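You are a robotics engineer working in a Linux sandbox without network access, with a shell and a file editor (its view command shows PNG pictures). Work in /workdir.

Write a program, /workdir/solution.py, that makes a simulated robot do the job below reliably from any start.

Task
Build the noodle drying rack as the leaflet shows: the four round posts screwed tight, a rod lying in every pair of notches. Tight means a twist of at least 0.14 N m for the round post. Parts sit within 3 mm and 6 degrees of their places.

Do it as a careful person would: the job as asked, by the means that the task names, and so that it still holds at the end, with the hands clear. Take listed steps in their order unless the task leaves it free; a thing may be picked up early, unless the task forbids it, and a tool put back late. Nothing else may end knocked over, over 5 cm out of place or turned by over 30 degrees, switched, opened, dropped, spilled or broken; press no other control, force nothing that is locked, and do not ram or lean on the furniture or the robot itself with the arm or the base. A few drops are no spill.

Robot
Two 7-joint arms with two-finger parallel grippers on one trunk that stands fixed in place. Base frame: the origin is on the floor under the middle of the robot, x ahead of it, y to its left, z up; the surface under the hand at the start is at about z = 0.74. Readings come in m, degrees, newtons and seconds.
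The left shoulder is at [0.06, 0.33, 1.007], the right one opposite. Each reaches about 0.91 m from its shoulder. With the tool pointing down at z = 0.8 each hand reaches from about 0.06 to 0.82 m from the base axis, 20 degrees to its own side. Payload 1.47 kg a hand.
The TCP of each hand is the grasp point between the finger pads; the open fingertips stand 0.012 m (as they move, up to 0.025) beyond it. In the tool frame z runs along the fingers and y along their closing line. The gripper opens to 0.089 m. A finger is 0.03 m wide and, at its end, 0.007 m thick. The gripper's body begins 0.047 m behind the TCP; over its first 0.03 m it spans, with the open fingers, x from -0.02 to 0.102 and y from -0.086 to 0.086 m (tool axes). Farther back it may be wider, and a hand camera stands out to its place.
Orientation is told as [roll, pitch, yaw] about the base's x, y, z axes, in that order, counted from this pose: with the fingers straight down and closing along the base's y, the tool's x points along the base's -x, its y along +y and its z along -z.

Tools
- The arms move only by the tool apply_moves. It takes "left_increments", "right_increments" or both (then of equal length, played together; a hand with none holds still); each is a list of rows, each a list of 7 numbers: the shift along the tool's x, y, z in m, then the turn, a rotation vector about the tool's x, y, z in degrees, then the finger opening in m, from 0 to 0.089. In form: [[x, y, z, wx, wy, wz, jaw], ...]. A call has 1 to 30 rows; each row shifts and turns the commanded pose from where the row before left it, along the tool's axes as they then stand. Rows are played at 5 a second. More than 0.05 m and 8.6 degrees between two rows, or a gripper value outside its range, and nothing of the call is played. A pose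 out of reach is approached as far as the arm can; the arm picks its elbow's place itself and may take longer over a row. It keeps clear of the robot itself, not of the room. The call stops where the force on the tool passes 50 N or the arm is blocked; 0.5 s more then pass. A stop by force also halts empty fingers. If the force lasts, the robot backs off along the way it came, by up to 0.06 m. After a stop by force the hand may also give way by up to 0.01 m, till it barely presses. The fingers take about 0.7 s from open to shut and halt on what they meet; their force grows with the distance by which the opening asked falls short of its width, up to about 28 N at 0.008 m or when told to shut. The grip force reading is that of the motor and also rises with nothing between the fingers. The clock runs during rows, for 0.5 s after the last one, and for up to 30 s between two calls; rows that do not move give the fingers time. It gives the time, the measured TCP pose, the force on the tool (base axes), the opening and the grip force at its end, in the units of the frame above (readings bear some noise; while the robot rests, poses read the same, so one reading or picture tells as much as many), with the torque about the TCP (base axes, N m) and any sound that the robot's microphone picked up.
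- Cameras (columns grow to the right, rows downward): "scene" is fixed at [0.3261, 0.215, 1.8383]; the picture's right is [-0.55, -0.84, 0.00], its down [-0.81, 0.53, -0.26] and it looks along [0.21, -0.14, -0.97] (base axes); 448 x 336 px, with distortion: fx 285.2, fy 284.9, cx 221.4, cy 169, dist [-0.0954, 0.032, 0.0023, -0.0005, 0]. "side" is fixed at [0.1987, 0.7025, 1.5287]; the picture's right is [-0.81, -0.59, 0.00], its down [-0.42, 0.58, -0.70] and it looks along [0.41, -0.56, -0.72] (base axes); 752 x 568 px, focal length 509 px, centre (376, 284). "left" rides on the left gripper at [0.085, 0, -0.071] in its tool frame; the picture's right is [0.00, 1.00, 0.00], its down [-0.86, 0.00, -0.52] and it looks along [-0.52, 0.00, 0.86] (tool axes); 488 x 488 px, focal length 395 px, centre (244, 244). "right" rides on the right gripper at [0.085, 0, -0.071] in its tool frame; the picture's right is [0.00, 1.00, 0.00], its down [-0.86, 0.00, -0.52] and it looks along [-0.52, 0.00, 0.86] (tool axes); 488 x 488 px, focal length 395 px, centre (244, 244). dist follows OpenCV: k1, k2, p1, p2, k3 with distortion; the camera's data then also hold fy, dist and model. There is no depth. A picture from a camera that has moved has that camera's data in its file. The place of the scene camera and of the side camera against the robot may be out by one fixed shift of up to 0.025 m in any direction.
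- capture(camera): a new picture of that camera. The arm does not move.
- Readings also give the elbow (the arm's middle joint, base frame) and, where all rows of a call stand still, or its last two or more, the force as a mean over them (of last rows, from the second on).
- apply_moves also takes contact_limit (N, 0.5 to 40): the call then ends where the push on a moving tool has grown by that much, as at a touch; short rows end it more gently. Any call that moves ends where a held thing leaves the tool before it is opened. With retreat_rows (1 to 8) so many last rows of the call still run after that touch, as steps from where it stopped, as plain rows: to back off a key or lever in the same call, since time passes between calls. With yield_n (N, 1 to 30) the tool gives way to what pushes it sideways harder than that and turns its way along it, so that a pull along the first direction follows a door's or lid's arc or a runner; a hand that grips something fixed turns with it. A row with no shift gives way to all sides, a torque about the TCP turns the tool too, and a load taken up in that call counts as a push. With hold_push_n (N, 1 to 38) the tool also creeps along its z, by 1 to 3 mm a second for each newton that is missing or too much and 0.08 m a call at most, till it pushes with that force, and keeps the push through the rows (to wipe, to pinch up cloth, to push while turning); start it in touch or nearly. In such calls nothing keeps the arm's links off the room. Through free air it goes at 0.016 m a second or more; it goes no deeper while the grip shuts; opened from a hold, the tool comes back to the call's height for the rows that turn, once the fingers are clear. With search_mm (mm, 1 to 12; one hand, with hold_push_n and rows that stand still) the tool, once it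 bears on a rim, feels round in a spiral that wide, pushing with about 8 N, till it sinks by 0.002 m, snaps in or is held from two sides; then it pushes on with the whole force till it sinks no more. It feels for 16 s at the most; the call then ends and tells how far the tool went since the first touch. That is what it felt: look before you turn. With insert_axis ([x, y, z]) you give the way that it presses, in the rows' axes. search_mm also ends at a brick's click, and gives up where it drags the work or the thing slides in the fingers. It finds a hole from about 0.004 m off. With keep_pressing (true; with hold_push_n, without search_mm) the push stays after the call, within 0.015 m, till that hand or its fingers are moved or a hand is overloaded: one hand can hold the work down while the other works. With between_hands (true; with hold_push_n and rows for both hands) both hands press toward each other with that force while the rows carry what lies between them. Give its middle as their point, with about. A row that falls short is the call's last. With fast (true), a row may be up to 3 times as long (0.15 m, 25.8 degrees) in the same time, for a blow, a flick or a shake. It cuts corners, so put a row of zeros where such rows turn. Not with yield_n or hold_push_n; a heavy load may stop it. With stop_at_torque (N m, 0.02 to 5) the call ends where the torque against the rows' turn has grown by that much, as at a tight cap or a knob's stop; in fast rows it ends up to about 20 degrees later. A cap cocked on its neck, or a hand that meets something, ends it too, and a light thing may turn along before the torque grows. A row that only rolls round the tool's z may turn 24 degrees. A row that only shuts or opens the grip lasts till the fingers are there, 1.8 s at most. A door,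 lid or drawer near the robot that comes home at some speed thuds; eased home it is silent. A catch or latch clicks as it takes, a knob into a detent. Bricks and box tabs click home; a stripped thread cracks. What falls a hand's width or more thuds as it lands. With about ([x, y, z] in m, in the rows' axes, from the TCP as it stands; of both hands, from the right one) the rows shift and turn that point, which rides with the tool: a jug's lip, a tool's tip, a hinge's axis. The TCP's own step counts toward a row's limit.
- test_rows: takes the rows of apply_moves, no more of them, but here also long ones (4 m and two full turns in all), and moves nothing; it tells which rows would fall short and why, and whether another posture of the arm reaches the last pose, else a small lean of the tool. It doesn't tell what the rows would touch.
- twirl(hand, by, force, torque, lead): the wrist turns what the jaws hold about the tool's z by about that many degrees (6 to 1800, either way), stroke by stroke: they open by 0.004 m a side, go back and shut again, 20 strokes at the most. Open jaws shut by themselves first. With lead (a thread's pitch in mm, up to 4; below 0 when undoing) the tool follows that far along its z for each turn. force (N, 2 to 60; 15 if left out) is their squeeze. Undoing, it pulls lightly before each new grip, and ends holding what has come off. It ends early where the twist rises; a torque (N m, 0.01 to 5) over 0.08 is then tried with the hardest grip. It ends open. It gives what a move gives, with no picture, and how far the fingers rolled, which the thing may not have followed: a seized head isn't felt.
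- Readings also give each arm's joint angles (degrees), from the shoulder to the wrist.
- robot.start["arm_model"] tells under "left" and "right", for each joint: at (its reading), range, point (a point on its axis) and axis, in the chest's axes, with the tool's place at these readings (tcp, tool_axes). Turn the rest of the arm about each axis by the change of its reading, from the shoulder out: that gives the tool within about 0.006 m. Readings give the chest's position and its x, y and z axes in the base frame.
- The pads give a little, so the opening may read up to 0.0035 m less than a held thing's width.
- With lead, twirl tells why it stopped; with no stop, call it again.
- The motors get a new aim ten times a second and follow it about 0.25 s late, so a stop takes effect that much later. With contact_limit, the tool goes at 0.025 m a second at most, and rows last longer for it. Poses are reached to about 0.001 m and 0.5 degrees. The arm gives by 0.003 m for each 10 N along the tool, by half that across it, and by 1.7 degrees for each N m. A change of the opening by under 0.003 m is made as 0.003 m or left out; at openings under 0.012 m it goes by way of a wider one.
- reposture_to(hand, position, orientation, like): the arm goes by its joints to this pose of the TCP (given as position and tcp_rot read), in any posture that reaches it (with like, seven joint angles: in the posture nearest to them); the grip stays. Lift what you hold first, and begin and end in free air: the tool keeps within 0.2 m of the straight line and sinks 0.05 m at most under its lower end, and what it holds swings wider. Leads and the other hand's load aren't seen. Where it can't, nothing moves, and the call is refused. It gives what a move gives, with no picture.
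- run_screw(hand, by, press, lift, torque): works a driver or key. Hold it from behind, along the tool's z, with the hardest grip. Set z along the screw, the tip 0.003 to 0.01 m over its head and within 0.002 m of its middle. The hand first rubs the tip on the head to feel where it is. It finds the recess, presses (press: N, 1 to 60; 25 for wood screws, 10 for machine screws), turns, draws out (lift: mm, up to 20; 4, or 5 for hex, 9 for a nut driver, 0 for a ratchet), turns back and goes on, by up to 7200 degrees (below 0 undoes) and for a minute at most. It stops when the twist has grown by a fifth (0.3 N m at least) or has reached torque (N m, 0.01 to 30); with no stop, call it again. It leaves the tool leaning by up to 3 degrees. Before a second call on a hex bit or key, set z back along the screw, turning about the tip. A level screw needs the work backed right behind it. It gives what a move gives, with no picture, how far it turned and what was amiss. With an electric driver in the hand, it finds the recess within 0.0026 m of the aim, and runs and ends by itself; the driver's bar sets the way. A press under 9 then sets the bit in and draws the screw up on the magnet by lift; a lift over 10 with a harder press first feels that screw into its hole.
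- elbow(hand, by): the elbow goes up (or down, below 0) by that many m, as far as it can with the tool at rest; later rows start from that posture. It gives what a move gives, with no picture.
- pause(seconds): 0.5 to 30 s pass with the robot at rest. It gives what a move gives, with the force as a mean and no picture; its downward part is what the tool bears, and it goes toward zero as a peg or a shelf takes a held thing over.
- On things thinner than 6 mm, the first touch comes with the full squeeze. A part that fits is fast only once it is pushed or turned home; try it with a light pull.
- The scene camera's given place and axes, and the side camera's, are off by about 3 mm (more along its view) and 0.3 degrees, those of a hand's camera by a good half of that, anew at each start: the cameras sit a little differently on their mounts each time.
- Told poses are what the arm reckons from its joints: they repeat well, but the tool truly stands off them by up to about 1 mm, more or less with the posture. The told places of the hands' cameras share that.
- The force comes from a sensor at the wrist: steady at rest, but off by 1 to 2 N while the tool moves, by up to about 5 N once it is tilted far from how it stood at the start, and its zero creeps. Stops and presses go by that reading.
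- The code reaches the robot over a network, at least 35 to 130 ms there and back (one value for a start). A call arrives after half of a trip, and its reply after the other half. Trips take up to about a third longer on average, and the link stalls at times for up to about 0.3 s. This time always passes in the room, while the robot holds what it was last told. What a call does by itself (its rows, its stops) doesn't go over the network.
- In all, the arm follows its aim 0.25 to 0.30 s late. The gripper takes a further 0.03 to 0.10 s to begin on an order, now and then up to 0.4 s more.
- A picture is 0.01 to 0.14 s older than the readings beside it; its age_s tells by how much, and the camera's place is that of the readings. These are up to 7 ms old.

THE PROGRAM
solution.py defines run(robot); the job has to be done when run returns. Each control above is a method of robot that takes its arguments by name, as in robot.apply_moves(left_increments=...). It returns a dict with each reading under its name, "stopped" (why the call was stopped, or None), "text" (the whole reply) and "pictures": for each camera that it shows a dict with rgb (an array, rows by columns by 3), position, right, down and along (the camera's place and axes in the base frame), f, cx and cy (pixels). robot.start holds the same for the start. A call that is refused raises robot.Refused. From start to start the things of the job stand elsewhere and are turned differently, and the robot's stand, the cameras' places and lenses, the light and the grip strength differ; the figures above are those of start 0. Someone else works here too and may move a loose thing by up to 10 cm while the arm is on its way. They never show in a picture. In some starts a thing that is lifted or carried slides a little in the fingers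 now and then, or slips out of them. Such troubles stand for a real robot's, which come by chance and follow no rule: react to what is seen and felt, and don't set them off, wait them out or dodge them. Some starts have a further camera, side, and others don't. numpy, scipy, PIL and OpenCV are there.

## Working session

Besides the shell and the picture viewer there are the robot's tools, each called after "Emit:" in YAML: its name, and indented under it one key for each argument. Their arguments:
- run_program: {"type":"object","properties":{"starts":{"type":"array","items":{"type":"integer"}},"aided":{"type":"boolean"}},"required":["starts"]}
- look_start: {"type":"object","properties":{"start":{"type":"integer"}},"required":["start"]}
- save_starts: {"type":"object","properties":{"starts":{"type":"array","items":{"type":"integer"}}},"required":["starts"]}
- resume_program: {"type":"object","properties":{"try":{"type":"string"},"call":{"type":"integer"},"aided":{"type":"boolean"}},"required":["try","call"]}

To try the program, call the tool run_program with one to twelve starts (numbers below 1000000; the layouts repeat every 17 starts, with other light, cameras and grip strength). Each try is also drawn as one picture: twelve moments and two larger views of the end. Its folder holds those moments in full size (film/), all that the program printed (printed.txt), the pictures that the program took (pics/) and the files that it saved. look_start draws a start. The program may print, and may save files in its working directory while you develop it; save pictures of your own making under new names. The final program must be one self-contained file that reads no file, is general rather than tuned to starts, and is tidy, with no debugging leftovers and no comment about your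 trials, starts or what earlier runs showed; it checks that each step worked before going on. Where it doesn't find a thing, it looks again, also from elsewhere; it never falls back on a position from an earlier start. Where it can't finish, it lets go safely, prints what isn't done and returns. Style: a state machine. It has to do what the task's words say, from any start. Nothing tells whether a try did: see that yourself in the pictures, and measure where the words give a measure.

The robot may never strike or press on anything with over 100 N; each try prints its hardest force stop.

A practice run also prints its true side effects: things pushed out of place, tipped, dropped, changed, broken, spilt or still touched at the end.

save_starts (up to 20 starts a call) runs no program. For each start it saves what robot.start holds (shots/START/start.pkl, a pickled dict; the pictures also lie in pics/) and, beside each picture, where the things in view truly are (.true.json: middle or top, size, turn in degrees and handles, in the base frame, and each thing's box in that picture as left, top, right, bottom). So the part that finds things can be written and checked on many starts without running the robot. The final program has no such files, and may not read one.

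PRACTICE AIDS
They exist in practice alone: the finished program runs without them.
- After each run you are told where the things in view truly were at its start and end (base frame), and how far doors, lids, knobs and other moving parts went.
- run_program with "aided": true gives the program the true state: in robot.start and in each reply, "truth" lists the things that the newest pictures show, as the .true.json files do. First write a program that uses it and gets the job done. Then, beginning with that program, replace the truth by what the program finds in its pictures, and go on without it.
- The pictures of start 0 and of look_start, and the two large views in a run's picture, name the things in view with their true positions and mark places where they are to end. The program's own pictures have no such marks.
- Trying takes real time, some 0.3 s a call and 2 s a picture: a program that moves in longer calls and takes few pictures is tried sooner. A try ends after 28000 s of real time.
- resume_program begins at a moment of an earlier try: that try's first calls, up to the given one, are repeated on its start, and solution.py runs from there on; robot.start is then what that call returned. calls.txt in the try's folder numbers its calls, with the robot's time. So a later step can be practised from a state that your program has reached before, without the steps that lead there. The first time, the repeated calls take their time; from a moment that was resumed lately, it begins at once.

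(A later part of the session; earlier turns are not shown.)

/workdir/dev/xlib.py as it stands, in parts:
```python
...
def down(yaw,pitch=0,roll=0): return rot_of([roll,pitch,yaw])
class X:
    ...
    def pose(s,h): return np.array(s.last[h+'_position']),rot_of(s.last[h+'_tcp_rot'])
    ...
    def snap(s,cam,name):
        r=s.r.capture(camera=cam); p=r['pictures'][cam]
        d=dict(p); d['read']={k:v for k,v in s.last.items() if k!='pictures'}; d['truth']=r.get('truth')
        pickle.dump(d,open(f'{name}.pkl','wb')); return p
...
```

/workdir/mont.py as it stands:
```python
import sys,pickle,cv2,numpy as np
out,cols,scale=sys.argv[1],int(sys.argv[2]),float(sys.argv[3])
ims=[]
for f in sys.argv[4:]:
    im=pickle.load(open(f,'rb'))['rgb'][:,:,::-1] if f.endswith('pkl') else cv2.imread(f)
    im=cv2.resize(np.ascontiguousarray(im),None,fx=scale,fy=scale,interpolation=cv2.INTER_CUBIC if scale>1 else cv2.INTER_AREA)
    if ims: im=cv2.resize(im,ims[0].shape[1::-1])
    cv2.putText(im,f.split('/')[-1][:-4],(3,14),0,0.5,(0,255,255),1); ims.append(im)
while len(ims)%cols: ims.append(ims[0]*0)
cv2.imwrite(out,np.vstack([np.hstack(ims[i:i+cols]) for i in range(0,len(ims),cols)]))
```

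```bash
cd /workdir; cat runs/011_start17/log.txt | cut -c1-220 | grep -v "^left_\|^chest"
```

```text
59.4 [0.6229, -0.0886, 0.978] [0.0, 0.1, -8.9] F [0.1, 0.6, -0.2] T [-0.08, 0.01, 0.01] w 0.0397 
65.5 [0.6218, -0.0885, 1.0422] [0.1, 25.1, -160.0] F [0.2, 0.3, 0.5] T [-0.06, 0.06, -0.02] w 0.0397 
67.4 [0.623, -0.0894, 0.9717] [0.1, 25.0, -160.0] F [0.2, 0.4, 0.1] T [-0.07, 0.05, -0.02] w 0.0397 
69.3 [0.6228, -0.0889, 0.9722] [0.0, 25.3, -111.9] F [0.1, 0.4, 0.0] T [-0.04, 0.02, 0.01] w 0.0357 
still x3
70.6 [0.6228, -0.0889, 0.9722] [-0.1, 25.2, -112.1] F [0.3, 0.4, -0.1] T [-0.04, 0.04, 0.01] w 0.0357 
71.8 [0.6228, -0.0889, 0.9722] [-0.1, 25.2, -112.1] F [0.3, 0.4, -0.2] T [-0.04, 0.04, 0.02] w 0.0357 
73.1 [0.6228, -0.0889, 0.9722] [-0.1, 25.2, -112.1] F [0.3, 0.2, -0.1] T [-0.02, 0.04, 0.03] w 0.0357 
74.4 [0.6228, -0.0889, 0.9722] [-0.1, 25.2, -112.1] F [0.2, 0.3, -0.3] T [-0.02, 0.02, 0.02] w 0.0357 
75.7 [0.6228, -0.0889, 0.9722] [-0.1, 25.2, -112.1] F [0.3, 0.4, -0.2] T [-0.03, 0.04, 0.02] w 0.0357 
time_s: 75.7
right_position: [0.6228, -0.0889, 0.9722]
right_tcp_rot: [-0.1, 25.2, -112.1]
right_ft_force: [0.3, 0.4, -0.2]
right_mean force: [0.29, 0.35, -0.18]
right_ft_torque: [-0.03, 0.04, 0.02]
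right_width: 0.0357
right_grip_force: 0.1
right_joint angles: [136.2, -45.3, -100.9, 101.0, -34.9, 51.5, -26.7]
right_elbow: [0.2512, -0.442, 1.206]
right joints allow a turn about the tool's z of: [230.0, -160.0]
still x10
78.3 [0.6228, -0.0889, 0.9722] [-0.1, 25.2, -112.1] F [0.3, 0.4, -0.2] T [-0.04, 0.02, 0.01] w 0.0357 
81.0 [0.6228, -0.0889, 0.9722] [-0.1, 25.2, -112.1] F [0.4, 0.4, -0.1] T [-0.05, 0.05, 0.02] w 0.0357 
83.7 [0.6228, -0.0889, 0.9722] [-0.1, 25.2, -112.1] F [0.3, 0.4, -0.2] T [-0.04, 0.04, 0.02] w 0.0357 
86.4 [0.6228, -0.0889, 0.9722] [-0.1, 25.2, -112.1] F [0.4, 0.4, -0.2] T [-0.05, 0.05, 0.02] w 0.0357 
89.1 [0.6228, -0.0889, 0.9722] [-0.1, 25.2, -112.1] F [0.4, 0.3, -0.3] T [-0.02, 0.05, 0.03] w 0.0357 
pause
91.7 [0.6228, -0.0889, 0.9722] [-0.1, 25.2, -112.1] F [0.3, 0.4, -0.2] T [-0.05, 0.02, 0.01] w 0.0357 
94.4 [0.6228, -0.0889, 0.9722] [-0.1, 25.2, -112.1] F [0.3, 0.3, -0.1] T [-0.04, 0.04, 0.02] w 0.0357 
97.0 [0.6228, -0.0889, 0.9722] [-0.1, 25.2, -112.1] F [0.3, 0.4, -0.2] T [-0.04, 0.03, 0.01] w 0.0357 
99.6 [0.6228, -0.0889, 0.9722] [-0.1, 25.2, -112.1] F [0.3, 0.3, -0.1] T [-0.04, 0.03, 0.02] w 0.0357 
102.3 [0.6228, -0.0889, 0.9722] [-0.1, 25.2, -112.1] F [0.3, 0.2, -0.3] T [-0.02, 0.02, 0.02] w 0.0357 
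time_s: 102.3
right_position: [0.6228, -0.0889, 0.9722]
right_tcp_rot: [-0.1, 25.2, -112.1]
right_ft_force: [0.3, 0.2, -0.3]
right_mean force: [0.27, 0.35, -0.15]
right_ft_torque: [-0.02, 0.02, 0.02]
right_width: 0.0357
right_grip_force: 0.0
right_joint angles: [136.2, -45.3, -100.9, 101.0, -34.9, 51.5, -26.7]
right_elbow: [0.2512, -0.442, 1.206]
103.6 [0.6228, -0.0889, 0.9722] [-0.1, 25.3, -112.1] F [0.5, 0.3, -0.1] T [-0.03, 0.06, 0.02] w 0.0212 
106.6 [0.6228, -0.088, 0.9718] [0.1, 25.3, 152.0] F [0.3, -0.4, 0.6] T [-0.05, 0.05, 0.02] w 0.0212 
110.3 [0.6227, -0.0876, 0.9729] [0.2, 25.3, -111.7] F [0.5, 0.7, -0.4] T [-0.08, 0.06, 0.01] w 0.0365 
111.4 [0.623, -0.0881, 0.9727] [0.1, 25.2, -111.8] F [0.4, 0.7, 0.1] T [-0.1, 0.06, 0.0] w 0.0215 
114.5 [0.6229, -0.0883, 0.9724] [0.0, 25.2, 152.0] F [0.2, 0.0, 1.0] T [-0.13, 0.1, -0.02] w 0.0215 
118.2 [0.623, -0.0884, 0.9733] [0.0, 24.9, -111.6] F [0.4, 0.6, -0.1] T [-0.08, 0.05, 0.01] w 0.0357 
119.5 [0.6232, -0.0887, 0.9731] [0.0, 24.9, -111.8] F [0.4, 0.5, 0.0] T [-0.09, 0.02, 0.01] w 0.022 
122.6 [0.6232, -0.0883, 0.9728] [0.1, 25.1, 151.8] F [0.1, -0.1, 0.7] T [-0.07, -0.02, 0.01] w 0.022 
126.3 [0.6227, -0.088, 0.9734] [-0.2, 25.4, -112.1] F [0.2, 0.6, -0.2] T [-0.06, 0.03, 0.01] w 0.0357 
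127.3 [0.6229, -0.0884, 0.9732] [0.3, 25.2, -112.0] F [0.2, 0.7, 0.1] T [-0.05, 0.02, 0.0] w 0.022 
130.4 [0.6228, -0.0887, 0.9729] [0.0, 25.1, 151.9] F [0.5, 0.4, 0.6] T [-0.05, 0.06, -0.02] w 0.022 
134.1 [0.6232, -0.0885, 0.9743] [0.2, 25.3, -112.0] F [0.1, 0.6, 0.0] T [-0.08, 0.03, -0.02] w 0.0357 
135.4 [0.623, -0.0882, 0.9741] [0.1, 25.2, -112.1] F [0.1, 0.4, -0.1] T [-0.06, 0.02, 0.0] w 0.0215 
138.4 [0.6228, -0.0886, 0.9738] [0.0, 25.2, 151.9] F [0.1, -0.1, 1.0] T [-0.03, 0.04, 0.01] w 0.0215 
142.2 [0.6224, -0.0879, 0.9747] [0.4, 25.1, -111.8] F [0.3, 0.5, -0.3] T [-0.04, 0.04, 0.01] w 0.0365 
143.2 [0.6234, -0.0891, 0.9747] [-0.1, 25.2, -112.1] F [0.5, 0.3, 0.4] T [-0.11, -0.02, -0.01] w 0.0212 
146.3 [0.6226, -0.0889, 0.9743] [-0.1, 25.3, 151.9] F [0.3, -0.1, 0.7] T [0.09, -0.01, 0.03] w 0.0212 
150.1 [0.6226, -0.0883, 0.9749] [0.2, 25.1, -112.1] F [0.5, 0.4, 0.0] T [-0.07, 0.07, 0.01] w 0.0365 
151.2 [0.6233, -0.0891, 0.9753] [0.2, 25.1, -112.1] F [0.5, 0.4, 0.6] T [-0.05, 0.02, 0.01] w 0.0215 
154.3 [0.6231, -0.0885, 0.9751] [0.1, 25.3, 152.1] F [0.1, -0.4, 0.8] T [-0.06, 0.06, 0.0] w 0.0215 
158.2 [0.6231, -0.0885, 0.9748] [0.3, 25.1, -112.0] F [0.4, 0.6, 0.1] T [-0.09, 0.06, 0.01] w 0.0357 
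159.2 [0.6232, -0.0885, 0.9749] [0.3, 25.2, -112.1] F [0.4, 0.7, 0.0] T [-0.09, 0.07, 0.0] w 0.022 
162.3 [0.6235, -0.0886, 0.9749] [-0.1, 25.0, 152.0] F [-0.1, -0.3, 0.3] T [-0.07, 0.08, 0.01] w 0.022 
166.2 [0.6231, -0.0886, 0.9756] [0.2, 25.1, -112.0] F [0.2, 0.4, 0.0] T [-0.06, 0.03, -0.01] w 0.0357 
167.2 [0.6233, -0.0887, 0.9758] [0.2, 25.1, -112.1] F [0.2, 0.7, 0.2] T [-0.09, 0.05, 0.0] w 0.022 
170.3 [0.6231, -0.0883, 0.9756] [0.0, 25.2, 152.1] F [-0.1, 0.1, 1.1] T [-0.09, 0.06, -0.01] w 0.022 
174.0 [0.6232, -0.0885, 0.9759] [0.2, 25.2, -111.8] F [0.1, 0.6, 0.1] T [-0.08, 0.02, 0.0] w 0.0357 
175.1 [0.6232, -0.0885, 0.976] [0.2, 25.1, -111.9] F [0.2, 0.5, 0.3] T [-0.09, 0.04, 0.01] w 0.0215 
178.2 [0.6232, -0.0884, 0.9757] [-0.1, 24.9, 151.9] F [0.5, 0.4, 0.3] T [0.01, -0.01, 0.0] w 0.0215 
181.8 [0.623, -0.0882, 0.9773] [-0.1, 24.9, -111.7] F [0.1, 0.9, -0.3] T [-0.09, 0.02, 0.0] w 0.0357 
182.9 [0.6232, -0.0887, 0.9769] [-0.2, 24.9, -111.9] F [0.1, 0.7, 0.0] T [-0.09, 0.02, -0.01] w 0.0212 
186.0 [0.6231, -0.0885, 0.9766] [0.0, 25.1, 151.8] F [0.0, 0.1, 0.5] T [-0.08, 0.06, -0.02] w 0.0212 
189.9 [0.6232, -0.0885, 0.9769] [0.0, 24.9, -112.0] F [0.3, 0.6, -0.4] T [-0.05, 0.03, 0.01] w 0.0365 
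190.9 [0.6233, -0.0887, 0.977] [0.0, 24.9, -112.0] F [0.2, 0.5, 0.0] T [-0.09, 0.03, 0.01] w 0.0215 
194.2 [0.623, -0.0889, 0.9768] [-0.2, 25.0, 152.0] F [0.0, 0.1, 0.6] T [0.0, 0.05, 0.02] w 0.0215 
197.8 [0.623, -0.0883, 0.9774] [0.1, 25.3, -111.8] F [0.1, 0.5, -0.6] T [-0.03, -0.01, -0.01] w 0.0365 
198.9 [0.6231, -0.0885, 0.9773] [0.1, 25.3, -112.0] F [0.2, 0.3, -0.5] T [-0.03, 0.01, 0.0] w 0.022 
202.0 [0.6229, -0.0888, 0.9771] [-0.2, 24.9, 152.0] F [0.0, -0.5, 0.6] T [-0.06, 0.02, 0.01] w 0.022 
205.7 [0.6225, -0.0883, 0.9776] [-0.2, 25.1, -111.9] F [0.3, 0.8, -0.1] T [-0.09, 0.05, 0.01] w 0.0357 
207.0 [0.6232, -0.0888, 0.9775] [-0.3, 25.0, -112.0] F [-0.1, 0.8, -0.2] T [-0.06, 0.08, -0.01] w 0.022 
210.1 [0.6232, -0.0889, 0.9777] [-0.1, 24.9, 152.0] F [0.6, 0.3, 0.5] T [0.05, 0.01, 0.0] w 0.022 
213.7 [0.623, -0.0893, 0.9781] [0.0, 25.2, -111.7] F [0.3, 0.4, -0.3] T [-0.05, 0.04, 0.01] w 0.0357 
214.8 [0.623, -0.0885, 0.9784] [0.0, 25.3, -111.8] F [0.5, 0.8, -0.3] T [-0.09, 0.06, 0.01] w 0.022 
217.9 [0.6236, -0.0892, 0.9783] [-0.1, 25.0, 151.8] F [2.4, -0.4, 0.5] T [-0.08, -0.02, 0.01] w 0.022 
221.8 [0.6232, -0.0882, 0.9785] [-0.1, 25.2, -112.0] F [0.2, 0.5, -0.7] T [-0.03, 0.02, -0.01] w 0.0357 
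222.8 [0.6237, -0.0884, 0.9788] [-0.1, 25.3, -112.1] F [1.4, 0.6, 0.0] T [-0.07, 0.01, -0.03] w 0.0215 
224.2 [0.6243, -0.0894, 0.9789] [-0.2, 25.3, -127.2] F [2.3, -0.1, 0.4] T [0.0, 0.05, -0.08] w 0.0212 stopped in row 3 (right hand): the torque grew by the amount asked; th
fine
226.0 [0.6241, -0.0892, 0.9791] [0.0, 25.3, -129.1] F [0.7, 0.5, -0.2] T [-0.11, -0.04, 0.06] w 0.0212 
[]
227.7 [0.6241, -0.0891, 0.9791] [0.0, 25.3, -131.5] F [1.1, 0.2, 0.0] T [-0.06, 0.01, 0.13] w 0.0212 
[]
229.4 [0.6241, -0.089, 0.9791] [0.0, 25.3, -133.9] F [1.3, 0.2, 0.2] T [-0.08, 0.01, 0.17] w 0.0212 
[]
231.1 [0.6243, -0.0891, 0.9791] [-0.1, 25.4, -136.5] F [1.1, 0.5, 0.5] T [-0.08, 0.0, 0.18] w 0.0215 
[]
232.8 [0.6243, -0.0889, 0.9791] [-0.1, 25.4, -138.6] F [1.0, 0.3, 0.2] T [-0.08, -0.05, 0.18] w 0.0215 
[]
234.5 [0.6242, -0.0886, 0.9794] [0.0, 25.5, -141.4] F [1.2, 0.0, 0.3] T [-0.02, -0.03, 0.23] w 0.0215 
[]
236.2 [0.6239, -0.0893, 0.979] [0.0, 25.5, -143.7] F [0.6, 0.2, 0.2] T [-0.05, -0.06, 0.2] w 0.0215 
[]
237.8 [0.6239, -0.0892, 0.979] [-0.2, 25.6, -146.3] F [0.7, 0.4, 0.2] T [0.0, -0.03, 0.19] w 0.0215 
[]
239.6 [0.6239, -0.0891, 0.9789] [-0.1, 25.5, -148.6] F [0.5, 0.2, 0.0] T [-0.09, -0.06, 0.17] w 0.022 
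[]
241.2 [0.6239, -0.0891, 0.9789] [-0.1, 25.5, -151.2] F [0.8, 0.3, -0.1] T [-0.07, 0.02, 0.19] w 0.022 
[]
242.9 [0.624, -0.089, 0.9789] [-0.1, 25.6, -153.9] F [0.3, 0.4, 0.1] T [-0.07, -0.04, 0.14] w 0.022 
[]
244.6 [0.624, -0.089, 0.9788] [-0.1, 25.6, -156.5] F [0.7, 0.3, 0.4] T [-0.05, 0.04, 0.15] w 0.022 
[]
246.3 [0.624, -0.0888, 0.9788] [-0.1, 25.6, -158.8] F [0.5, 0.2, 0.0] T [-0.06, 0.02, 0.12] w 0.022 
[]
248.0 [0.6237, -0.0887, 0.9791] [-0.3, 25.6, -161.5] F [-0.3, 0.4, 0.0] T [0.0, 0.03, 0.06] w 0.0215 
[]
249.7 [0.6237, -0.0889, 0.979] [-0.2, 25.4, -164.1] F [0.0, 0.0, -0.2] T [-0.06, 0.01, 0.06] w 0.0215 
[]
251.3 [0.6237, -0.0888, 0.9789] [-0.2, 25.5, -166.7] F [0.1, 0.0, 0.3] T [-0.05, -0.02, 0.1] w 0.0215 
[]
253.2 [0.6237, -0.0888, 0.9789] [-0.2, 25.5, -166.7] F [-0.2, 0.2, 0.1] T [-0.03, -0.01, -0.02] w 0.0365 
```

```bash
cd /workdir; tail -24 runs/011_start17/calls.txt | head -10; cat summ.txt | cut -c1-260 | head -60; tail -30 runs/005_start17/printed.txt | cut -c1-420 | grep -A1 twirl
```

```text
102 214.8 s apply_moves
103 217.9 s apply_moves
104 221.8 s apply_moves
105 222.8 s apply_moves
106 224.2 s apply_moves
107 224.3 s capture
108 226.0 s apply_moves
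109 227.7 s apply_moves
110 229.4 s apply_moves
111 231.1 s apply_moves
== 0 [0.3787, 0.0988, 1.0967] [0.0, 0.0, 0.0] [0.5032, -0.3055, 0.9937] [0.0, 0.0, 0.1] [-0.0001, -0.0002, 1.0069] [1.0, 0.0004, 0.0] ['scene', 'right', 'left', 'side'] 395.4
    drying rod [0.505, 0.28, 0.762] [0.31, 0.017, 0.017] 0.0 [0.753, 0.77] {}
    drying rod [0.505, 0.312, 0.762] [0.31, 0.017, 0.017] 0.0 [0.753, 0.77] {}
    drying rod [0.505, 0.344, 0.762] [0.31, 0.017, 0.017] 0.0 [0.753, 0.77] {}
    drying rod [0.505, 0.376, 0.762] [0.31, 0.017, 0.017] 0.0 [0.753, 0.77] {}
    drying rod [0.505, 0.408, 0.762] [0.31, 0.017, 0.017] 0.0 [0.753, 0.77] {}
    drying rod [0.505, 0.44, 0.762] [0.31, 0.017, 0.017] 0.0 [0.753, 0.77] {}
    drying rod [0.505, 0.472, 0.762] [0.31, 0.017, 0.017] 0.0 [0.753, 0.77] {}
    noodle rack base [0.558, 0.048, 0.753] [0.3, 0.22, 0.026] -99.0 [0.74, 0.766] {}
    notched rail [0.448, -0.37, 0.76] [0.022, 0.204, 0.025] -90.0 [0.748, 0.773] {}
    notched rail [0.448, -0.31, 0.76] [0.022, 0.204, 0.025] -90.0 [0.748, 0.773] {}
    notched rail [0.448, -0.25, 0.76] [0.022, 0.204, 0.025] -90.0 [0.748, 0.773] {}
    notched rail [0.448, -0.19, 0.76] [0.022, 0.204, 0.025] -90.0 [0.748, 0.773] {}
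    square post [0.643, -0.37, 0.817] [0.022, 0.022, 0.137] -90.0 [0.748, 0.885] {}
    square post [0.643, -0.31, 0.817] [0.022, 0.022, 0.137] -90.0 [0.748, 0.885] {}
    square post [0.643, -0.25, 0.817] [0.022, 0.022, 0.137] -90.0 [0.748, 0.885] {}
    square post [0.643, -0.19, 0.817] [0.022, 0.022, 0.137] -90.0 [0.748, 0.885] {}
== 1 [0.4584, 0.0675, 1.011] [0.0, 0.0, 0.1] [0.3747, -0.2724, 1.0673] [0.1, -0.1, 0.0] [-0.0001, 0.0002, 1.0071] [1.0, 0.0004, 0.0] ['scene', 'right', 'left', 'side'] 395.4
    drying rod [0.663, 0.183, 0.762] [0.31, 0.017, 0.017] 0.0 [0.753, 0.77] {}
    drying rod [0.663, 0.215, 0.762] [0.31, 0.017, 0.017] 0.0 [0.753, 0.77] {}
    drying rod [0.663, 0.247, 0.762] [0.31, 0.017, 0.017] 0.0 [0.753, 0.77] {}
    drying rod [0.663, 0.279, 0.762] [0.31, 0.017, 0.017] 0.0 [0.753, 0.77] {}
    drying rod [0.663, 0.311, 0.762] [0.31, 0.017, 0.017] 0.0 [0.753, 0.77] {}
    drying rod [0.663, 0.343, 0.762] [0.31, 0.017, 0.017] 0.0 [0.753, 0.77] {}
    drying rod [0.663, 0.375, 0.762] [0.31, 0.017, 0.017] 0.0 [0.753, 0.77] {}
    noodle rack base [0.656, -0.035, 0.753] [0.3, 0.22, 0.026] 164.0 [0.74, 0.766] {}
    notched rail [0.563, -0.541, 0.751] [0.022, 0.204, 0.025] 85.0 [0.74, 0.762] {}
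    notched rail [0.584, -0.374, 0.76] [0.022, 0.204, 0.025] 79.0 [0.748, 0.773] {}
    notched rail [0.598, -0.47, 0.76] [0.022, 0.204, 0.025] -90.0 [0.748, 0.773] {}
    notched rail [0.598, -0.29, 0.76] [0.022, 0.204, 0.025] -90.0 [0.748, 0.773] {}
    square post [0.793, -0.47, 0.817] [0.022, 0.022, 0.137] -90.0 [0.748, 0.885] {}
    square post [0.793, -0.41, 0.817] [0.022, 0.022, 0.137] -90.0 [0.748, 0.885] {}
    square post [0.793, -0.35, 0.817] [0.022, 0.022, 0.137] -90.0 [0.748, 0.885] {}
    square post [0.793, -0.29, 0.817] [0.022, 0.022, 0.137] -90.0 [0.748, 0.885] {}
== 2 [0.3864, 0.0624, 1.0616] [-0.1, 0.0, 0.0] [0.463, -0.3274, 1.0396] [-0.1, 0.0, 0.0] [-0.0, -0.0001, 1.007] [1.0, 0.0004, 0.0] ['scene', 'right', 'left', 'side'] 395.4
    drying rod [0.672, 0.34, 0.762] [0.31, 0.017, 0.017] 1.0 [0.753, 0.77] {}
    drying rod [0.672, 0.372, 0.762] [0.31, 0.017, 0.017] 1.0 [0.753, 0.77] {}
    drying rod [0.673, 0.276, 0.762] [0.31, 0.017, 0.017] 1.0 [0.753, 0.77] {}
    drying rod [0.673, 0.308, 0.762] [0.31, 0.017, 0.017] 1.0 [0.753, 0.77] {}
    drying rod [0.674, 0.18, 0.762] [0.31, 0.017, 0.017] 1.0 [0.753, 0.77] {}
    drying rod [0.674, 0.212, 0.762] [0.31, 0.017, 0.017] 1.0 [0.753, 0.77] {}
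    drying rod [0.674, 0.244, 0.762] [0.31, 0.017, 0.017] 1.0 [0.753, 0.77] {}
    noodle rack base [0.672, -0.064, 0.753] [0.3, 0.22, 0.026] -165.0 [0.74, 0.766] {}
    notched rail [0.583, -0.497, 0.76] [0.022, 0.204, 0.025] 69.0 [0.748, 0.773] {}
    notched rail [0.598, -0.41, 0.76] [0.022, 0.204, 0.025] -90.0 [0.748, 0.773] {}
    notched rail [0.598, -0.35, 0.76] [0.022, 0.204, 0.025] -90.0 [0.748, 0.773] {}
    notched rail [0.601, -0.271, 0.76] [0.022, 0.204, 0.025] 83.0 [0.748, 0.773] {}
    square post [0.793, -0.47, 0.817] [0.022, 0.022, 0.137] -90.0 [0.748, 0.885] {}
    square post [0.793, -0.41, 0.817] [0.022, 0.022, 0.137] -90.0 [0.748, 0.885] {}
    square post [0.793, -0.35, 0.817] [0.022, 0.022, 0.137] -90.0 [0.748, 0.885] {}
    square post [0.793, -0.29, 0.817] [0.022, 0.022, 0.137] -90.0 [0.748, 0.885] {}
== 3 [0.447, 0.1186, 0.9966] [0.1, 0.1, 0.0] [0.2973, -0.6529, 1.0539] [-0.1, 0.0, 0.0] [-0.0001, 0.0002, 1.007] [1.0, 0.0004, 0.0] ['scene', 'right', 'left', 'side'] 395.4
    drying rod [0.555, 0.231, 0.762] [0.31, 0.017, 0.017] -1.0 [0.753, 0.77] {}
    drying rod [0.555, 0.263, 0.762] [0.31, 0.017, 0.017] -1.0 [0.753, 0.77] {}
    drying rod [0.556, 0.295, 0.762] [0.31, 0.017, 0.017] -1.0 [0.753, 0.77] {}
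    drying rod [0.556, 0.327, 0.762] [0.31, 0.017, 0.017] -1.0 [0.753, 0.77] {}
    drying rod [0.557, 0.359, 0.762] [0.31, 0.017, 0.017] -1.0 [0.753, 0.77] {}
    drying rod [0.557, 0.391, 0.762] [0.31, 0.017, 0.017] -1.0 [0.753, 0.77] {}
    drying rod [0.558, 0.423, 0.762] [0.31, 0.017, 0.017] -1.0 [0.753, 0.77] {}
    noodle rack base [0.578, -0.02, 0.753] [0.3, 0.22, 0.026] -91.0 [0.74, 0.766] {}
    > twirl {'hand': 'right', 'by': 1800, 'lead': 1.0, 'torque': 0.2} ['fingers rolled: 1190.0', 'strokes: 7']
right 308.6 [0.4558, -0.0632, 0.9819] [-0.3, 1.0, -140.8] F [0.0, 0.3, 0.2] T [-0.04, 0.01, -0.01] w 0.0325 0.1 q [32, 0, 2, 114, 0, 64, -6] the twist at the wrist rose to the torque asked for
    > twirl {'hand': 'right', 'by': 1800, 'lead': 1.0, 'torque': 0.2} ['fingers rolled: 542.0', 'strokes: 6', 'stopped: the twist at the wrist rose to the torque asked for']
right 309.8 [0.4538, -0.0618, 1.0398] [-0.3, 1.0, -140.8] F [0.2, 0.3, -0.4] T [-0.04, 0.02, 0.0] w 0.0403 0.0 q [32, -1, 2, 107, 0, 74, -5] 
```

```bash
cd /workdir; cat > dev/e8.py <<'EOF'
def run(robot):
    x=X(robot); x.jaw['right']=0.0
    log=open('log.txt','w')
    def P(*a): print(*a,file=log,flush=True)
    def say(h):
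        L=x.last; P(L['time_s'],L[h+'_position'],L[h+'_tcp_rot'],'F',L[h+'_ft_force'],'T',L[h+'_ft_torque'],'w',L[h+'_width'],L[h+'_grip_force'],(L['stopped'] or '')[:70],[l for l in L['text'].split('\n') if not l.startswith(('left','right','chest','time_s','stopped'))])
    x.say=say
    cur=[x.pose('right')]
    def goto(ways,**kw):
        rows=[]; p,R=cur[0]
        for q,Q,j in ways:
            d=np.round(R.T@(q-p),4); w=np.round(Rot.from_matrix(R.T@Q).as_rotvec(degrees=True),1)
            rows.append([*map(float,d),*map(float,w),j]); p,R=p+R@d,R@Rot.from_rotvec(w,degrees=True).as_matrix()
        x.last=robot.apply_moves(right_increments=rows,**kw); say('right')
        cur[0]=x.pose('right') if x.last['stopped'] else (p,R)
    c=np.array([0.6231,-0.0886,0.9788])
    goto([(c,down(-127,25),0.036)]*2)
    c=np.array([0.6231,-0.0886,0.968])
    for tilt in (25,0):
        goto([(c,down(-127,t),0.036) for t in np.linspace(25,tilt,8)])
        goto([(c,down(a,tilt),0.036) for a in np.linspace(-127,-100,6)])
        goto([(c,down(-100,tilt),0.0)]*3)
        P('tighten',tilt)
        a=-100
        for k in range(10):
            a-=2; goto([(c,down(a,tilt),0.0)])
        P('rest')
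        for k in range(3): goto([(c,down(a,tilt),0.0)]*5)
        P('undo')
        for k in range(10):
            a+=2; goto([(c,down(a,tilt),0.0)])
        P('tighten again')
        for k in range(14):
            a-=2; goto([(c,down(a,tilt),0.0)])
        goto([(c,down(a,tilt),0.036)]*2)
    for tq in (0.2,0.25,0.3,0.4):
        x.last=robot.twirl(hand='right',by=90,lead=1.0,torque=tq); say('right')
    x.snap('right','end')
EOF
cat dev/xlib.py dev/e8.py > solution.py
```

```text
(no output)
```

Emit:
resume_program:
  try: "011_start17"
  call: 106
  aided: true

```text
start 17: the program ran to its end; ended at 358 s after 88 calls; force stops 0; side effects: none; picture: runs/012_start17/film.png
truly, at the start (base frame, m): noodle rack base middle [0.558, 0.048, 0.753], turned -99.0 degrees; square post middle [0.643, -0.19, 0.817], turned -90.0 degrees; square post middle [0.643, -0.25, 0.817], turned -90.0 degrees; square post middle [0.643, -0.31, 0.817], turned -90.0 degrees; square post middle [0.643, -0.37, 0.817], turned -90.0 degrees; notched rail middle [0.448, -0.19, 0.76], turned -90.0 degrees; notched rail middle [0.448, -0.25, 0.76], turned -90.0 degrees; notched rail middle [0.448, -0.31, 0.76], turned -90.0 degrees; notched rail middle [0.448, -0.37, 0.76], turned -90.0 degrees; drying rod middle [0.505, 0.472, 0.762], turned 0.0 degrees; drying rod middle [0.505, 0.44, 0.762], turned 0.0 degrees; drying rod middle [0.505, 0.408, 0.762], turned 0.0 degrees; drying rod middle [0.505, 0.376, 0.762], turned 0.0 degrees; drying rod middle [0.505, 0.344, 0.762], turned 0.0 degrees; drying rod middle [0.505, 0.312, 0.762], turned 0.0 degrees; drying rod middle [0.505, 0.28, 0.762], turned 0.0 degrees
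truly, at the end (base frame, m): noodle rack base middle [0.558, 0.048, 0.753], turned -99.0 degrees; square post middle [0.623, -0.089, 0.82], turned -101.0 degrees; square post middle [0.454, -0.063, 0.82], turned -99.0 degrees; square post middle [0.643, -0.31, 0.817], turned -90.0 degrees; square post middle [0.643, -0.37, 0.817], turned -90.0 degrees; notched rail middle [0.448, -0.19, 0.76], turned -90.0 degrees; notched rail middle [0.54, -0.077, 0.873], turned -98.0 degrees; notched rail middle [0.448, -0.31, 0.76], turned -90.0 degrees; notched rail middle [0.448, -0.37, 0.76], turned -90.0 degrees; drying rod middle [0.505, 0.472, 0.762], turned 0.0 degrees; drying rod middle [0.505, 0.44, 0.762], turned 0.0 degrees; drying rod middle [0.505, 0.408, 0.762], turned 0.0 degrees; drying rod middle [0.505, 0.376, 0.762], turned 0.0 degrees; drying rod middle [0.505, 0.344, 0.762], turned 0.0 degrees; drying rod middle [0.505, 0.312, 0.762], turned 0.0 degrees; drying rod middle [0.505, 0.28, 0.762], turned 0.0 degrees
```

```bash
cd /workdir; cat runs/012_start17/log.txt | cut -c1-260 | sed 's/\[0.62[0-9]*, -0.0[0-9]*, //'
```

```text
225.2 0.9794] [-0.2, 24.8, -126.5] F [0.1, 0.6, -0.1] T [-0.07, 0.02, -0.02] w 0.0365 0.0  []
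227.5 0.9682] [-0.2, 24.8, -126.5] F [0.1, 0.7, 0.0] T [-0.1, 0.03, -0.02] w 0.0365 0.1  []
229.4 0.9687] [0.1, 24.9, -99.3] F [0.2, 0.6, -0.3] T [-0.06, 0.02, 0.01] w 0.0365 0.1  []
231.1 0.9686] [0.1, 24.9, -99.4] F [1.7, 0.6, 0.1] T [-0.11, 0.01, -0.01] w 0.0215 24.0  []
tighten 25
232.0 0.9685] [0.0, 24.9, -101.3] F [2.4, 0.3, 2.0] T [-0.05, 0.06, 0.17] w 0.0215 23.7  []
232.9 0.9685] [0.0, 24.9, -103.2] F [2.4, 0.0, 2.5] T [-0.01, 0.07, 0.22] w 0.0215 24.3  []
233.8 0.9685] [-0.1, 25.0, -105.0] F [2.1, 0.2, 1.2] T [-0.02, 0.03, 0.22] w 0.0215 24.1  []
234.7 0.9685] [-0.1, 25.0, -107.2] F [1.5, 0.4, 2.5] T [-0.08, 0.0, 0.23] w 0.0215 23.7  []
235.6 0.9685] [0.0, 25.0, -109.0] F [3.1, -0.2, 0.8] T [-0.07, -0.07, 0.27] w 0.0215 23.5  []
236.4 0.9684] [0.1, 25.2, -111.0] F [3.3, 0.2, 1.7] T [-0.02, 0.0, 0.28] w 0.0215 23.4  []
237.3 0.9684] [0.2, 25.2, -113.0] F [2.6, 0.1, 2.1] T [-0.04, -0.01, 0.26] w 0.0215 23.6  []
238.2 0.9683] [0.1, 24.8, -115.1] F [2.5, 0.4, 2.3] T [-0.03, 0.0, 0.24] w 0.0215 23.5  []
239.1 0.9683] [0.2, 24.8, -117.1] F [3.1, 0.2, 1.5] T [-0.12, 0.02, 0.22] w 0.022 24.0  []
240.0 0.9686] [0.1, 24.9, -119.3] F [2.7, 0.4, 1.5] T [-0.09, -0.09, 0.18] w 0.022 24.3  []
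rest
241.7 0.9686] [0.1, 24.9, -119.5] F [2.8, 0.6, 1.5] T [-0.1, -0.05, 0.09] w 0.022 23.6  []
243.3 0.9686] [0.1, 24.9, -119.5] F [2.8, 0.6, 1.5] T [-0.1, -0.03, 0.07] w 0.022 23.5  []
245.0 0.9686] [0.1, 24.9, -119.5] F [2.7, 0.7, 1.5] T [-0.11, -0.04, 0.04] w 0.022 23.5  []
undo
245.9 0.9685] [0.1, 24.9, -118.0] F [3.0, 0.5, 2.9] T [-0.07, 0.05, -0.13] w 0.022 23.4  []
246.8 0.9686] [0.1, 24.9, -115.9] F [3.0, 0.2, 0.8] T [-0.07, 0.08, -0.1] w 0.022 23.9  []
247.7 0.9687] [0.2, 24.8, -113.7] F [3.0, 0.0, 2.2] T [-0.14, 0.01, -0.1] w 0.0215 24.1  []
248.5 0.9688] [0.1, 24.9, -111.7] F [3.5, 0.2, 2.1] T [-0.15, 0.03, -0.11] w 0.0215 24.1  []
249.4 0.9684] [0.2, 25.0, -109.8] F [2.8, 0.3, 2.1] T [-0.04, 0.02, -0.08] w 0.0215 24.2  []
250.3 0.9684] [0.2, 25.0, -107.9] F [3.1, 0.0, 1.1] T [-0.06, 0.03, -0.11] w 0.0215 23.9  []
251.2 0.9684] [-0.1, 25.1, -105.8] F [2.9, 0.7, 2.6] T [-0.13, 0.1, -0.13] w 0.0212 23.9  []
252.1 0.9684] [-0.1, 25.2, -103.8] F [3.5, 0.5, 2.8] T [-0.12, 0.05, -0.13] w 0.0212 23.3  []
253.0 0.9685] [0.0, 25.2, -102.0] F [3.5, -0.1, 2.2] T [-0.14, 0.04, -0.15] w 0.0212 24.1  []
253.8 0.9687] [0.0, 25.3, -100.1] F [4.2, 1.0, 1.9] T [-0.03, -0.02, -0.23] w 0.0215 24.0  []
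tighten again
254.7 0.9681] [0.0, 25.1, -101.6] F [1.8, 1.2, 1.0] T [0.04, -0.11, -0.06] w 0.0212 24.1  []
255.6 0.9678] [0.0, 25.1, -103.4] F [1.5, 0.4, 0.6] T [-0.12, -0.04, 0.08] w 0.0212 24.2  []
256.5 0.968] [-0.1, 25.1, -105.4] F [1.7, 0.2, 0.1] T [0.0, 0.05, 0.14] w 0.0212 23.6  []
257.4 0.9681] [0.0, 25.2, -107.1] F [2.8, 0.1, 0.1] T [-0.06, -0.02, 0.19] w 0.0212 23.8  []
258.2 0.9682] [0.0, 25.2, -109.0] F [2.4, 0.1, -0.1] T [-0.01, 0.02, 0.23] w 0.0212 24.1  []
259.1 0.9682] [0.0, 25.3, -111.1] F [2.3, 0.1, -0.1] T [-0.02, 0.0, 0.24] w 0.0215 23.5  []
260.0 0.9683] [0.1, 24.8, -113.2] F [3.1, -0.1, 0.2] T [-0.08, -0.05, 0.26] w 0.0215 24.3  []
260.9 0.9683] [0.1, 24.9, -115.3] F [2.3, 0.4, 0.0] T [0.0, -0.01, 0.24] w 0.0215 24.0  []
261.8 0.9683] [0.1, 24.9, -117.2] F [2.1, 0.4, 0.3] T [-0.07, 0.07, 0.26] w 0.022 24.0  []
262.6 0.9684] [0.0, 24.9, -119.1] F [1.6, 0.4, 0.3] T [0.0, -0.02, 0.21] w 0.022 24.5  []
263.5 0.9684] [0.0, 25.0, -121.3] F [1.3, 0.2, -0.2] T [0.02, 0.03, 0.2] w 0.022 23.4  []
264.4 0.9684] [0.0, 25.0, -123.0] F [1.7, 0.3, 0.3] T [0.01, 0.02, 0.21] w 0.022 23.6  []
265.3 0.9684] [0.1, 25.2, -125.2] F [2.3, 0.1, 1.7] T [0.03, 0.05, 0.2] w 0.022 23.8  []
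266.3 0.9684] [0.0, 24.9, -127.4] F [3.9, 0.3, 0.8] T [-0.04, -0.04, 0.13] w 0.022 24.0  []
267.6 0.9683] [0.0, 24.9, -127.4] F [0.3, 0.3, -0.4] T [-0.02, 0.03, 0.0] w 0.0357 0.0  []
270.1 0.9671] [-0.3, -0.1, -126.5] F [0.3, 0.3, -0.4] T [-0.05, 0.05, -0.01] w 0.0357 0.0  []
271.9 0.9682] [-0.2, 0.1, -99.7] F [-0.2, 0.4, -0.5] T [-0.05, -0.02, -0.02] w 0.0357 0.0  []
273.4 0.9684] [-0.2, 0.2, -99.7] F [0.5, 0.1, -0.4] T [-0.03, 0.01, 0.01] w 0.0215 24.4  []
tighten 0
274.3 0.9684] [-0.2, 0.2, -101.5] F [0.8, 0.1, -0.3] T [-0.02, -0.04, 0.12] w 0.0215 24.0  []
275.2 0.9684] [-0.1, 0.2, -103.4] F [0.6, 0.3, 0.2] T [-0.04, -0.04, 0.08] w 0.0215 23.2  []
276.1 0.9684] [-0.1, 0.2, -105.4] F [0.7, 0.6, 0.0] T [-0.1, 0.01, 0.11] w 0.0215 24.4  []
276.9 0.9684] [-0.1, 0.2, -107.1] F [2.6, 0.0, 0.0] T [-0.09, 0.0, 0.16] w 0.0212 24.3  []
277.8 0.9684] [-0.1, 0.2, -109.3] F [1.8, 0.4, 0.1] T [-0.1, 0.01, 0.2] w 0.0212 24.4  []
278.7 0.9684] [0.0, 0.2, -111.0] F [2.8, 0.3, -0.2] T [-0.13, 0.0, 0.25] w 0.0212 23.2  []
279.6 0.9684] [0.0, 0.2, -113.2] F [2.2, 0.1, 1.9] T [-0.06, 0.04, 0.28] w 0.0215 23.9  []
280.5 0.9684] [0.0, -0.2, -115.2] F [3.3, -0.4, 1.2] T [-0.09, -0.01, 0.26] w 0.0215 23.6  []
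281.4 0.9684] [0.1, -0.2, -116.9] F [3.5, -0.3, 2.8] T [-0.08, 0.01, 0.26] w 0.0215 23.8  []
282.3 0.9684] [0.2, -0.1, -119.3] F [3.8, -0.2, 2.7] T [-0.04, 0.01, 0.23] w 0.022 24.1  []
rest
284.0 0.9685] [0.2, -0.2, -119.5] F [3.5, 0.1, 2.7] T [-0.05, -0.01, 0.16] w 0.022 24.0  []
285.7 0.9685] [0.2, -0.2, -119.5] F [3.3, -0.1, 2.8] T [-0.04, -0.01, 0.12] w 0.022 23.9  []
287.4 0.9686] [0.2, -0.2, -119.6] F [3.5, 0.1, 3.0] T [-0.07, 0.02, 0.11] w 0.022 24.0  []
undo
288.2 0.9686] [0.0, 0.1, -117.6] F [2.4, 0.2, 2.1] T [-0.05, 0.01, -0.07] w 0.0215 23.9  []
289.1 0.9686] [0.1, 0.0, -115.7] F [2.7, 0.2, 2.4] T [-0.12, 0.02, -0.08] w 0.0215 23.8  []
290.0 0.9686] [0.2, 0.0, -113.6] F [2.6, 0.2, 2.4] T [-0.08, 0.01, -0.08] w 0.0215 23.6  []
290.9 0.9682] [0.0, 0.1, -111.9] F [1.8, 0.6, 2.5] T [-0.06, 0.0, -0.1] w 0.0215 24.4  []
291.8 0.9685] [0.0, 0.1, -109.9] F [2.6, 0.1, 2.1] T [-0.1, -0.01, -0.1] w 0.0212 24.6  []
292.8 0.9685] [-0.1, 0.2, -108.0] F [3.4, 0.7, 1.9] T [0.06, -0.05, -0.14] w 0.0212 23.9  []
293.6 0.9686] [-0.1, 0.2, -105.9] F [3.5, 0.3, 2.6] T [-0.08, 0.07, -0.16] w 0.0212 24.2  []
294.5 0.9687] [0.0, 0.2, -104.2] F [3.6, 0.3, 2.6] T [-0.12, 0.04, -0.16] w 0.0212 24.6  []
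295.4 0.9686] [-0.2, 0.1, -101.8] F [2.9, 0.9, 1.9] T [0.06, -0.01, -0.21] w 0.0215 24.3  []
296.3 0.9686] [-0.1, 0.1, -100.2] F [2.9, 0.7, 2.2] T [-0.08, 0.03, -0.24] w 0.0215 23.3  []
tighten again
297.1 0.9683] [0.0, 0.2, -101.8] F [1.8, 0.5, 1.7] T [0.0, -0.02, -0.05] w 0.0215 23.7  []
298.0 0.9684] [0.0, -0.1, -103.3] F [2.0, 0.5, 0.4] T [-0.04, -0.16, 0.0] w 0.0215 23.8  []
298.9 0.9684] [0.0, -0.2, -105.3] F [1.4, 0.1, 0.5] T [-0.07, 0.03, 0.12] w 0.0215 24.1  []
299.8 0.9683] [-0.1, -0.2, -107.1] F [2.0, 0.0, 0.4] T [-0.04, 0.09, 0.14] w 0.0212 24.0  []
300.7 0.9683] [-0.1, -0.2, -109.1] F [2.5, -0.3, 0.5] T [-0.08, 0.03, 0.2] w 0.0212 24.4  []
301.6 0.9684] [0.0, -0.2, -110.9] F [3.2, -0.5, 0.3] T [-0.03, 0.04, 0.25] w 0.0212 23.8  []
302.4 0.9685] [0.1, -0.2, -112.9] F [3.4, -0.8, 1.6] T [-0.03, 0.06, 0.28] w 0.0215 23.6  []
303.4 0.9686] [-0.1, -0.1, -114.9] F [4.2, 0.5, 1.4] T [0.01, 0.05, 0.31] w 0.0215 24.2  []
304.3 0.9686] [0.0, 0.1, -117.0] F [3.5, 0.2, 1.5] T [-0.11, 0.03, 0.26] w 0.0215 23.7  []
305.2 0.9687] [0.2, 0.1, -119.1] F [3.7, -0.2, 1.1] T [-0.06, 0.04, 0.24] w 0.022 23.8  []
306.1 0.969] [0.2, 0.2, -121.4] F [3.8, -0.3, 1.5] T [-0.03, 0.04, 0.22] w 0.022 23.8  []
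307.0 0.9689] [0.2, 0.2, -123.2] F [3.5, -0.1, 1.5] T [-0.04, 0.05, 0.22] w 0.022 24.2  []
307.9 0.969] [0.2, 0.1, -125.3] F [3.5, -0.3, 1.4] T [-0.02, 0.06, 0.19] w 0.022 23.7  []
308.8 0.9691] [0.0, 0.3, -127.2] F [4.1, 0.9, 1.6] T [-0.03, 0.03, 0.18] w 0.022 24.1  []
310.0 0.968] [-0.1, -0.2, -127.8] F [0.4, 0.2, 0.1] T [-0.04, 0.06, 0.0] w 0.0357 0.0  []
322.2 0.9682] [-0.1, -0.2, -142.1] F [0.1, 0.5, 0.0] T [-0.08, 0.02, 0.0] w 0.0331 0.0 the twist at the wrist rose to the torque asked for ['fingers rolled: 1.0', 'strokes: 2']
333.9 0.9684] [-0.2, -0.2, -149.2] F [0.1, 0.2, 0.0] T [-0.04, 0.02, 0.0] w 0.0328 0.0 the twist at the wrist rose to the torque asked for ['fingers rolled: 1.0', 'strokes: 2']
348.6 0.9684] [0.3, -0.4, -176.3] F [0.2, 0.3, 0.0] T [-0.04, 0.03, 0.0] w 0.0325 0.0 the twist at the wrist rose to the torque asked for ['fingers rolled: 47.0', 'strokes: 2']
358.1 0.9682] [0.3, 0.3, 93.4] F [0.1, 0.4, -0.1] T [-0.06, 0.03, 0.0] w 0.0325 0.1  ['fingers rolled: 90.0', 'strokes: 2']
```

```bash
cd /workdir; rm -f v/a.png; ls shots/1/pics; python mont.py v/a.png 4 0.8 $(for s in 1 2 4 5 7 9 12 15 16 10 13 14; do echo shots/$s/pics/000_scene.png; done)
```

```text
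000_left.json
000_left.png
000_left.true.json
000_right.json
000_right.png
000_right.true.json
000_scene.json
000_scene.png
000_scene.true.json
000_side.json
000_side.png
000_side.true.json
```

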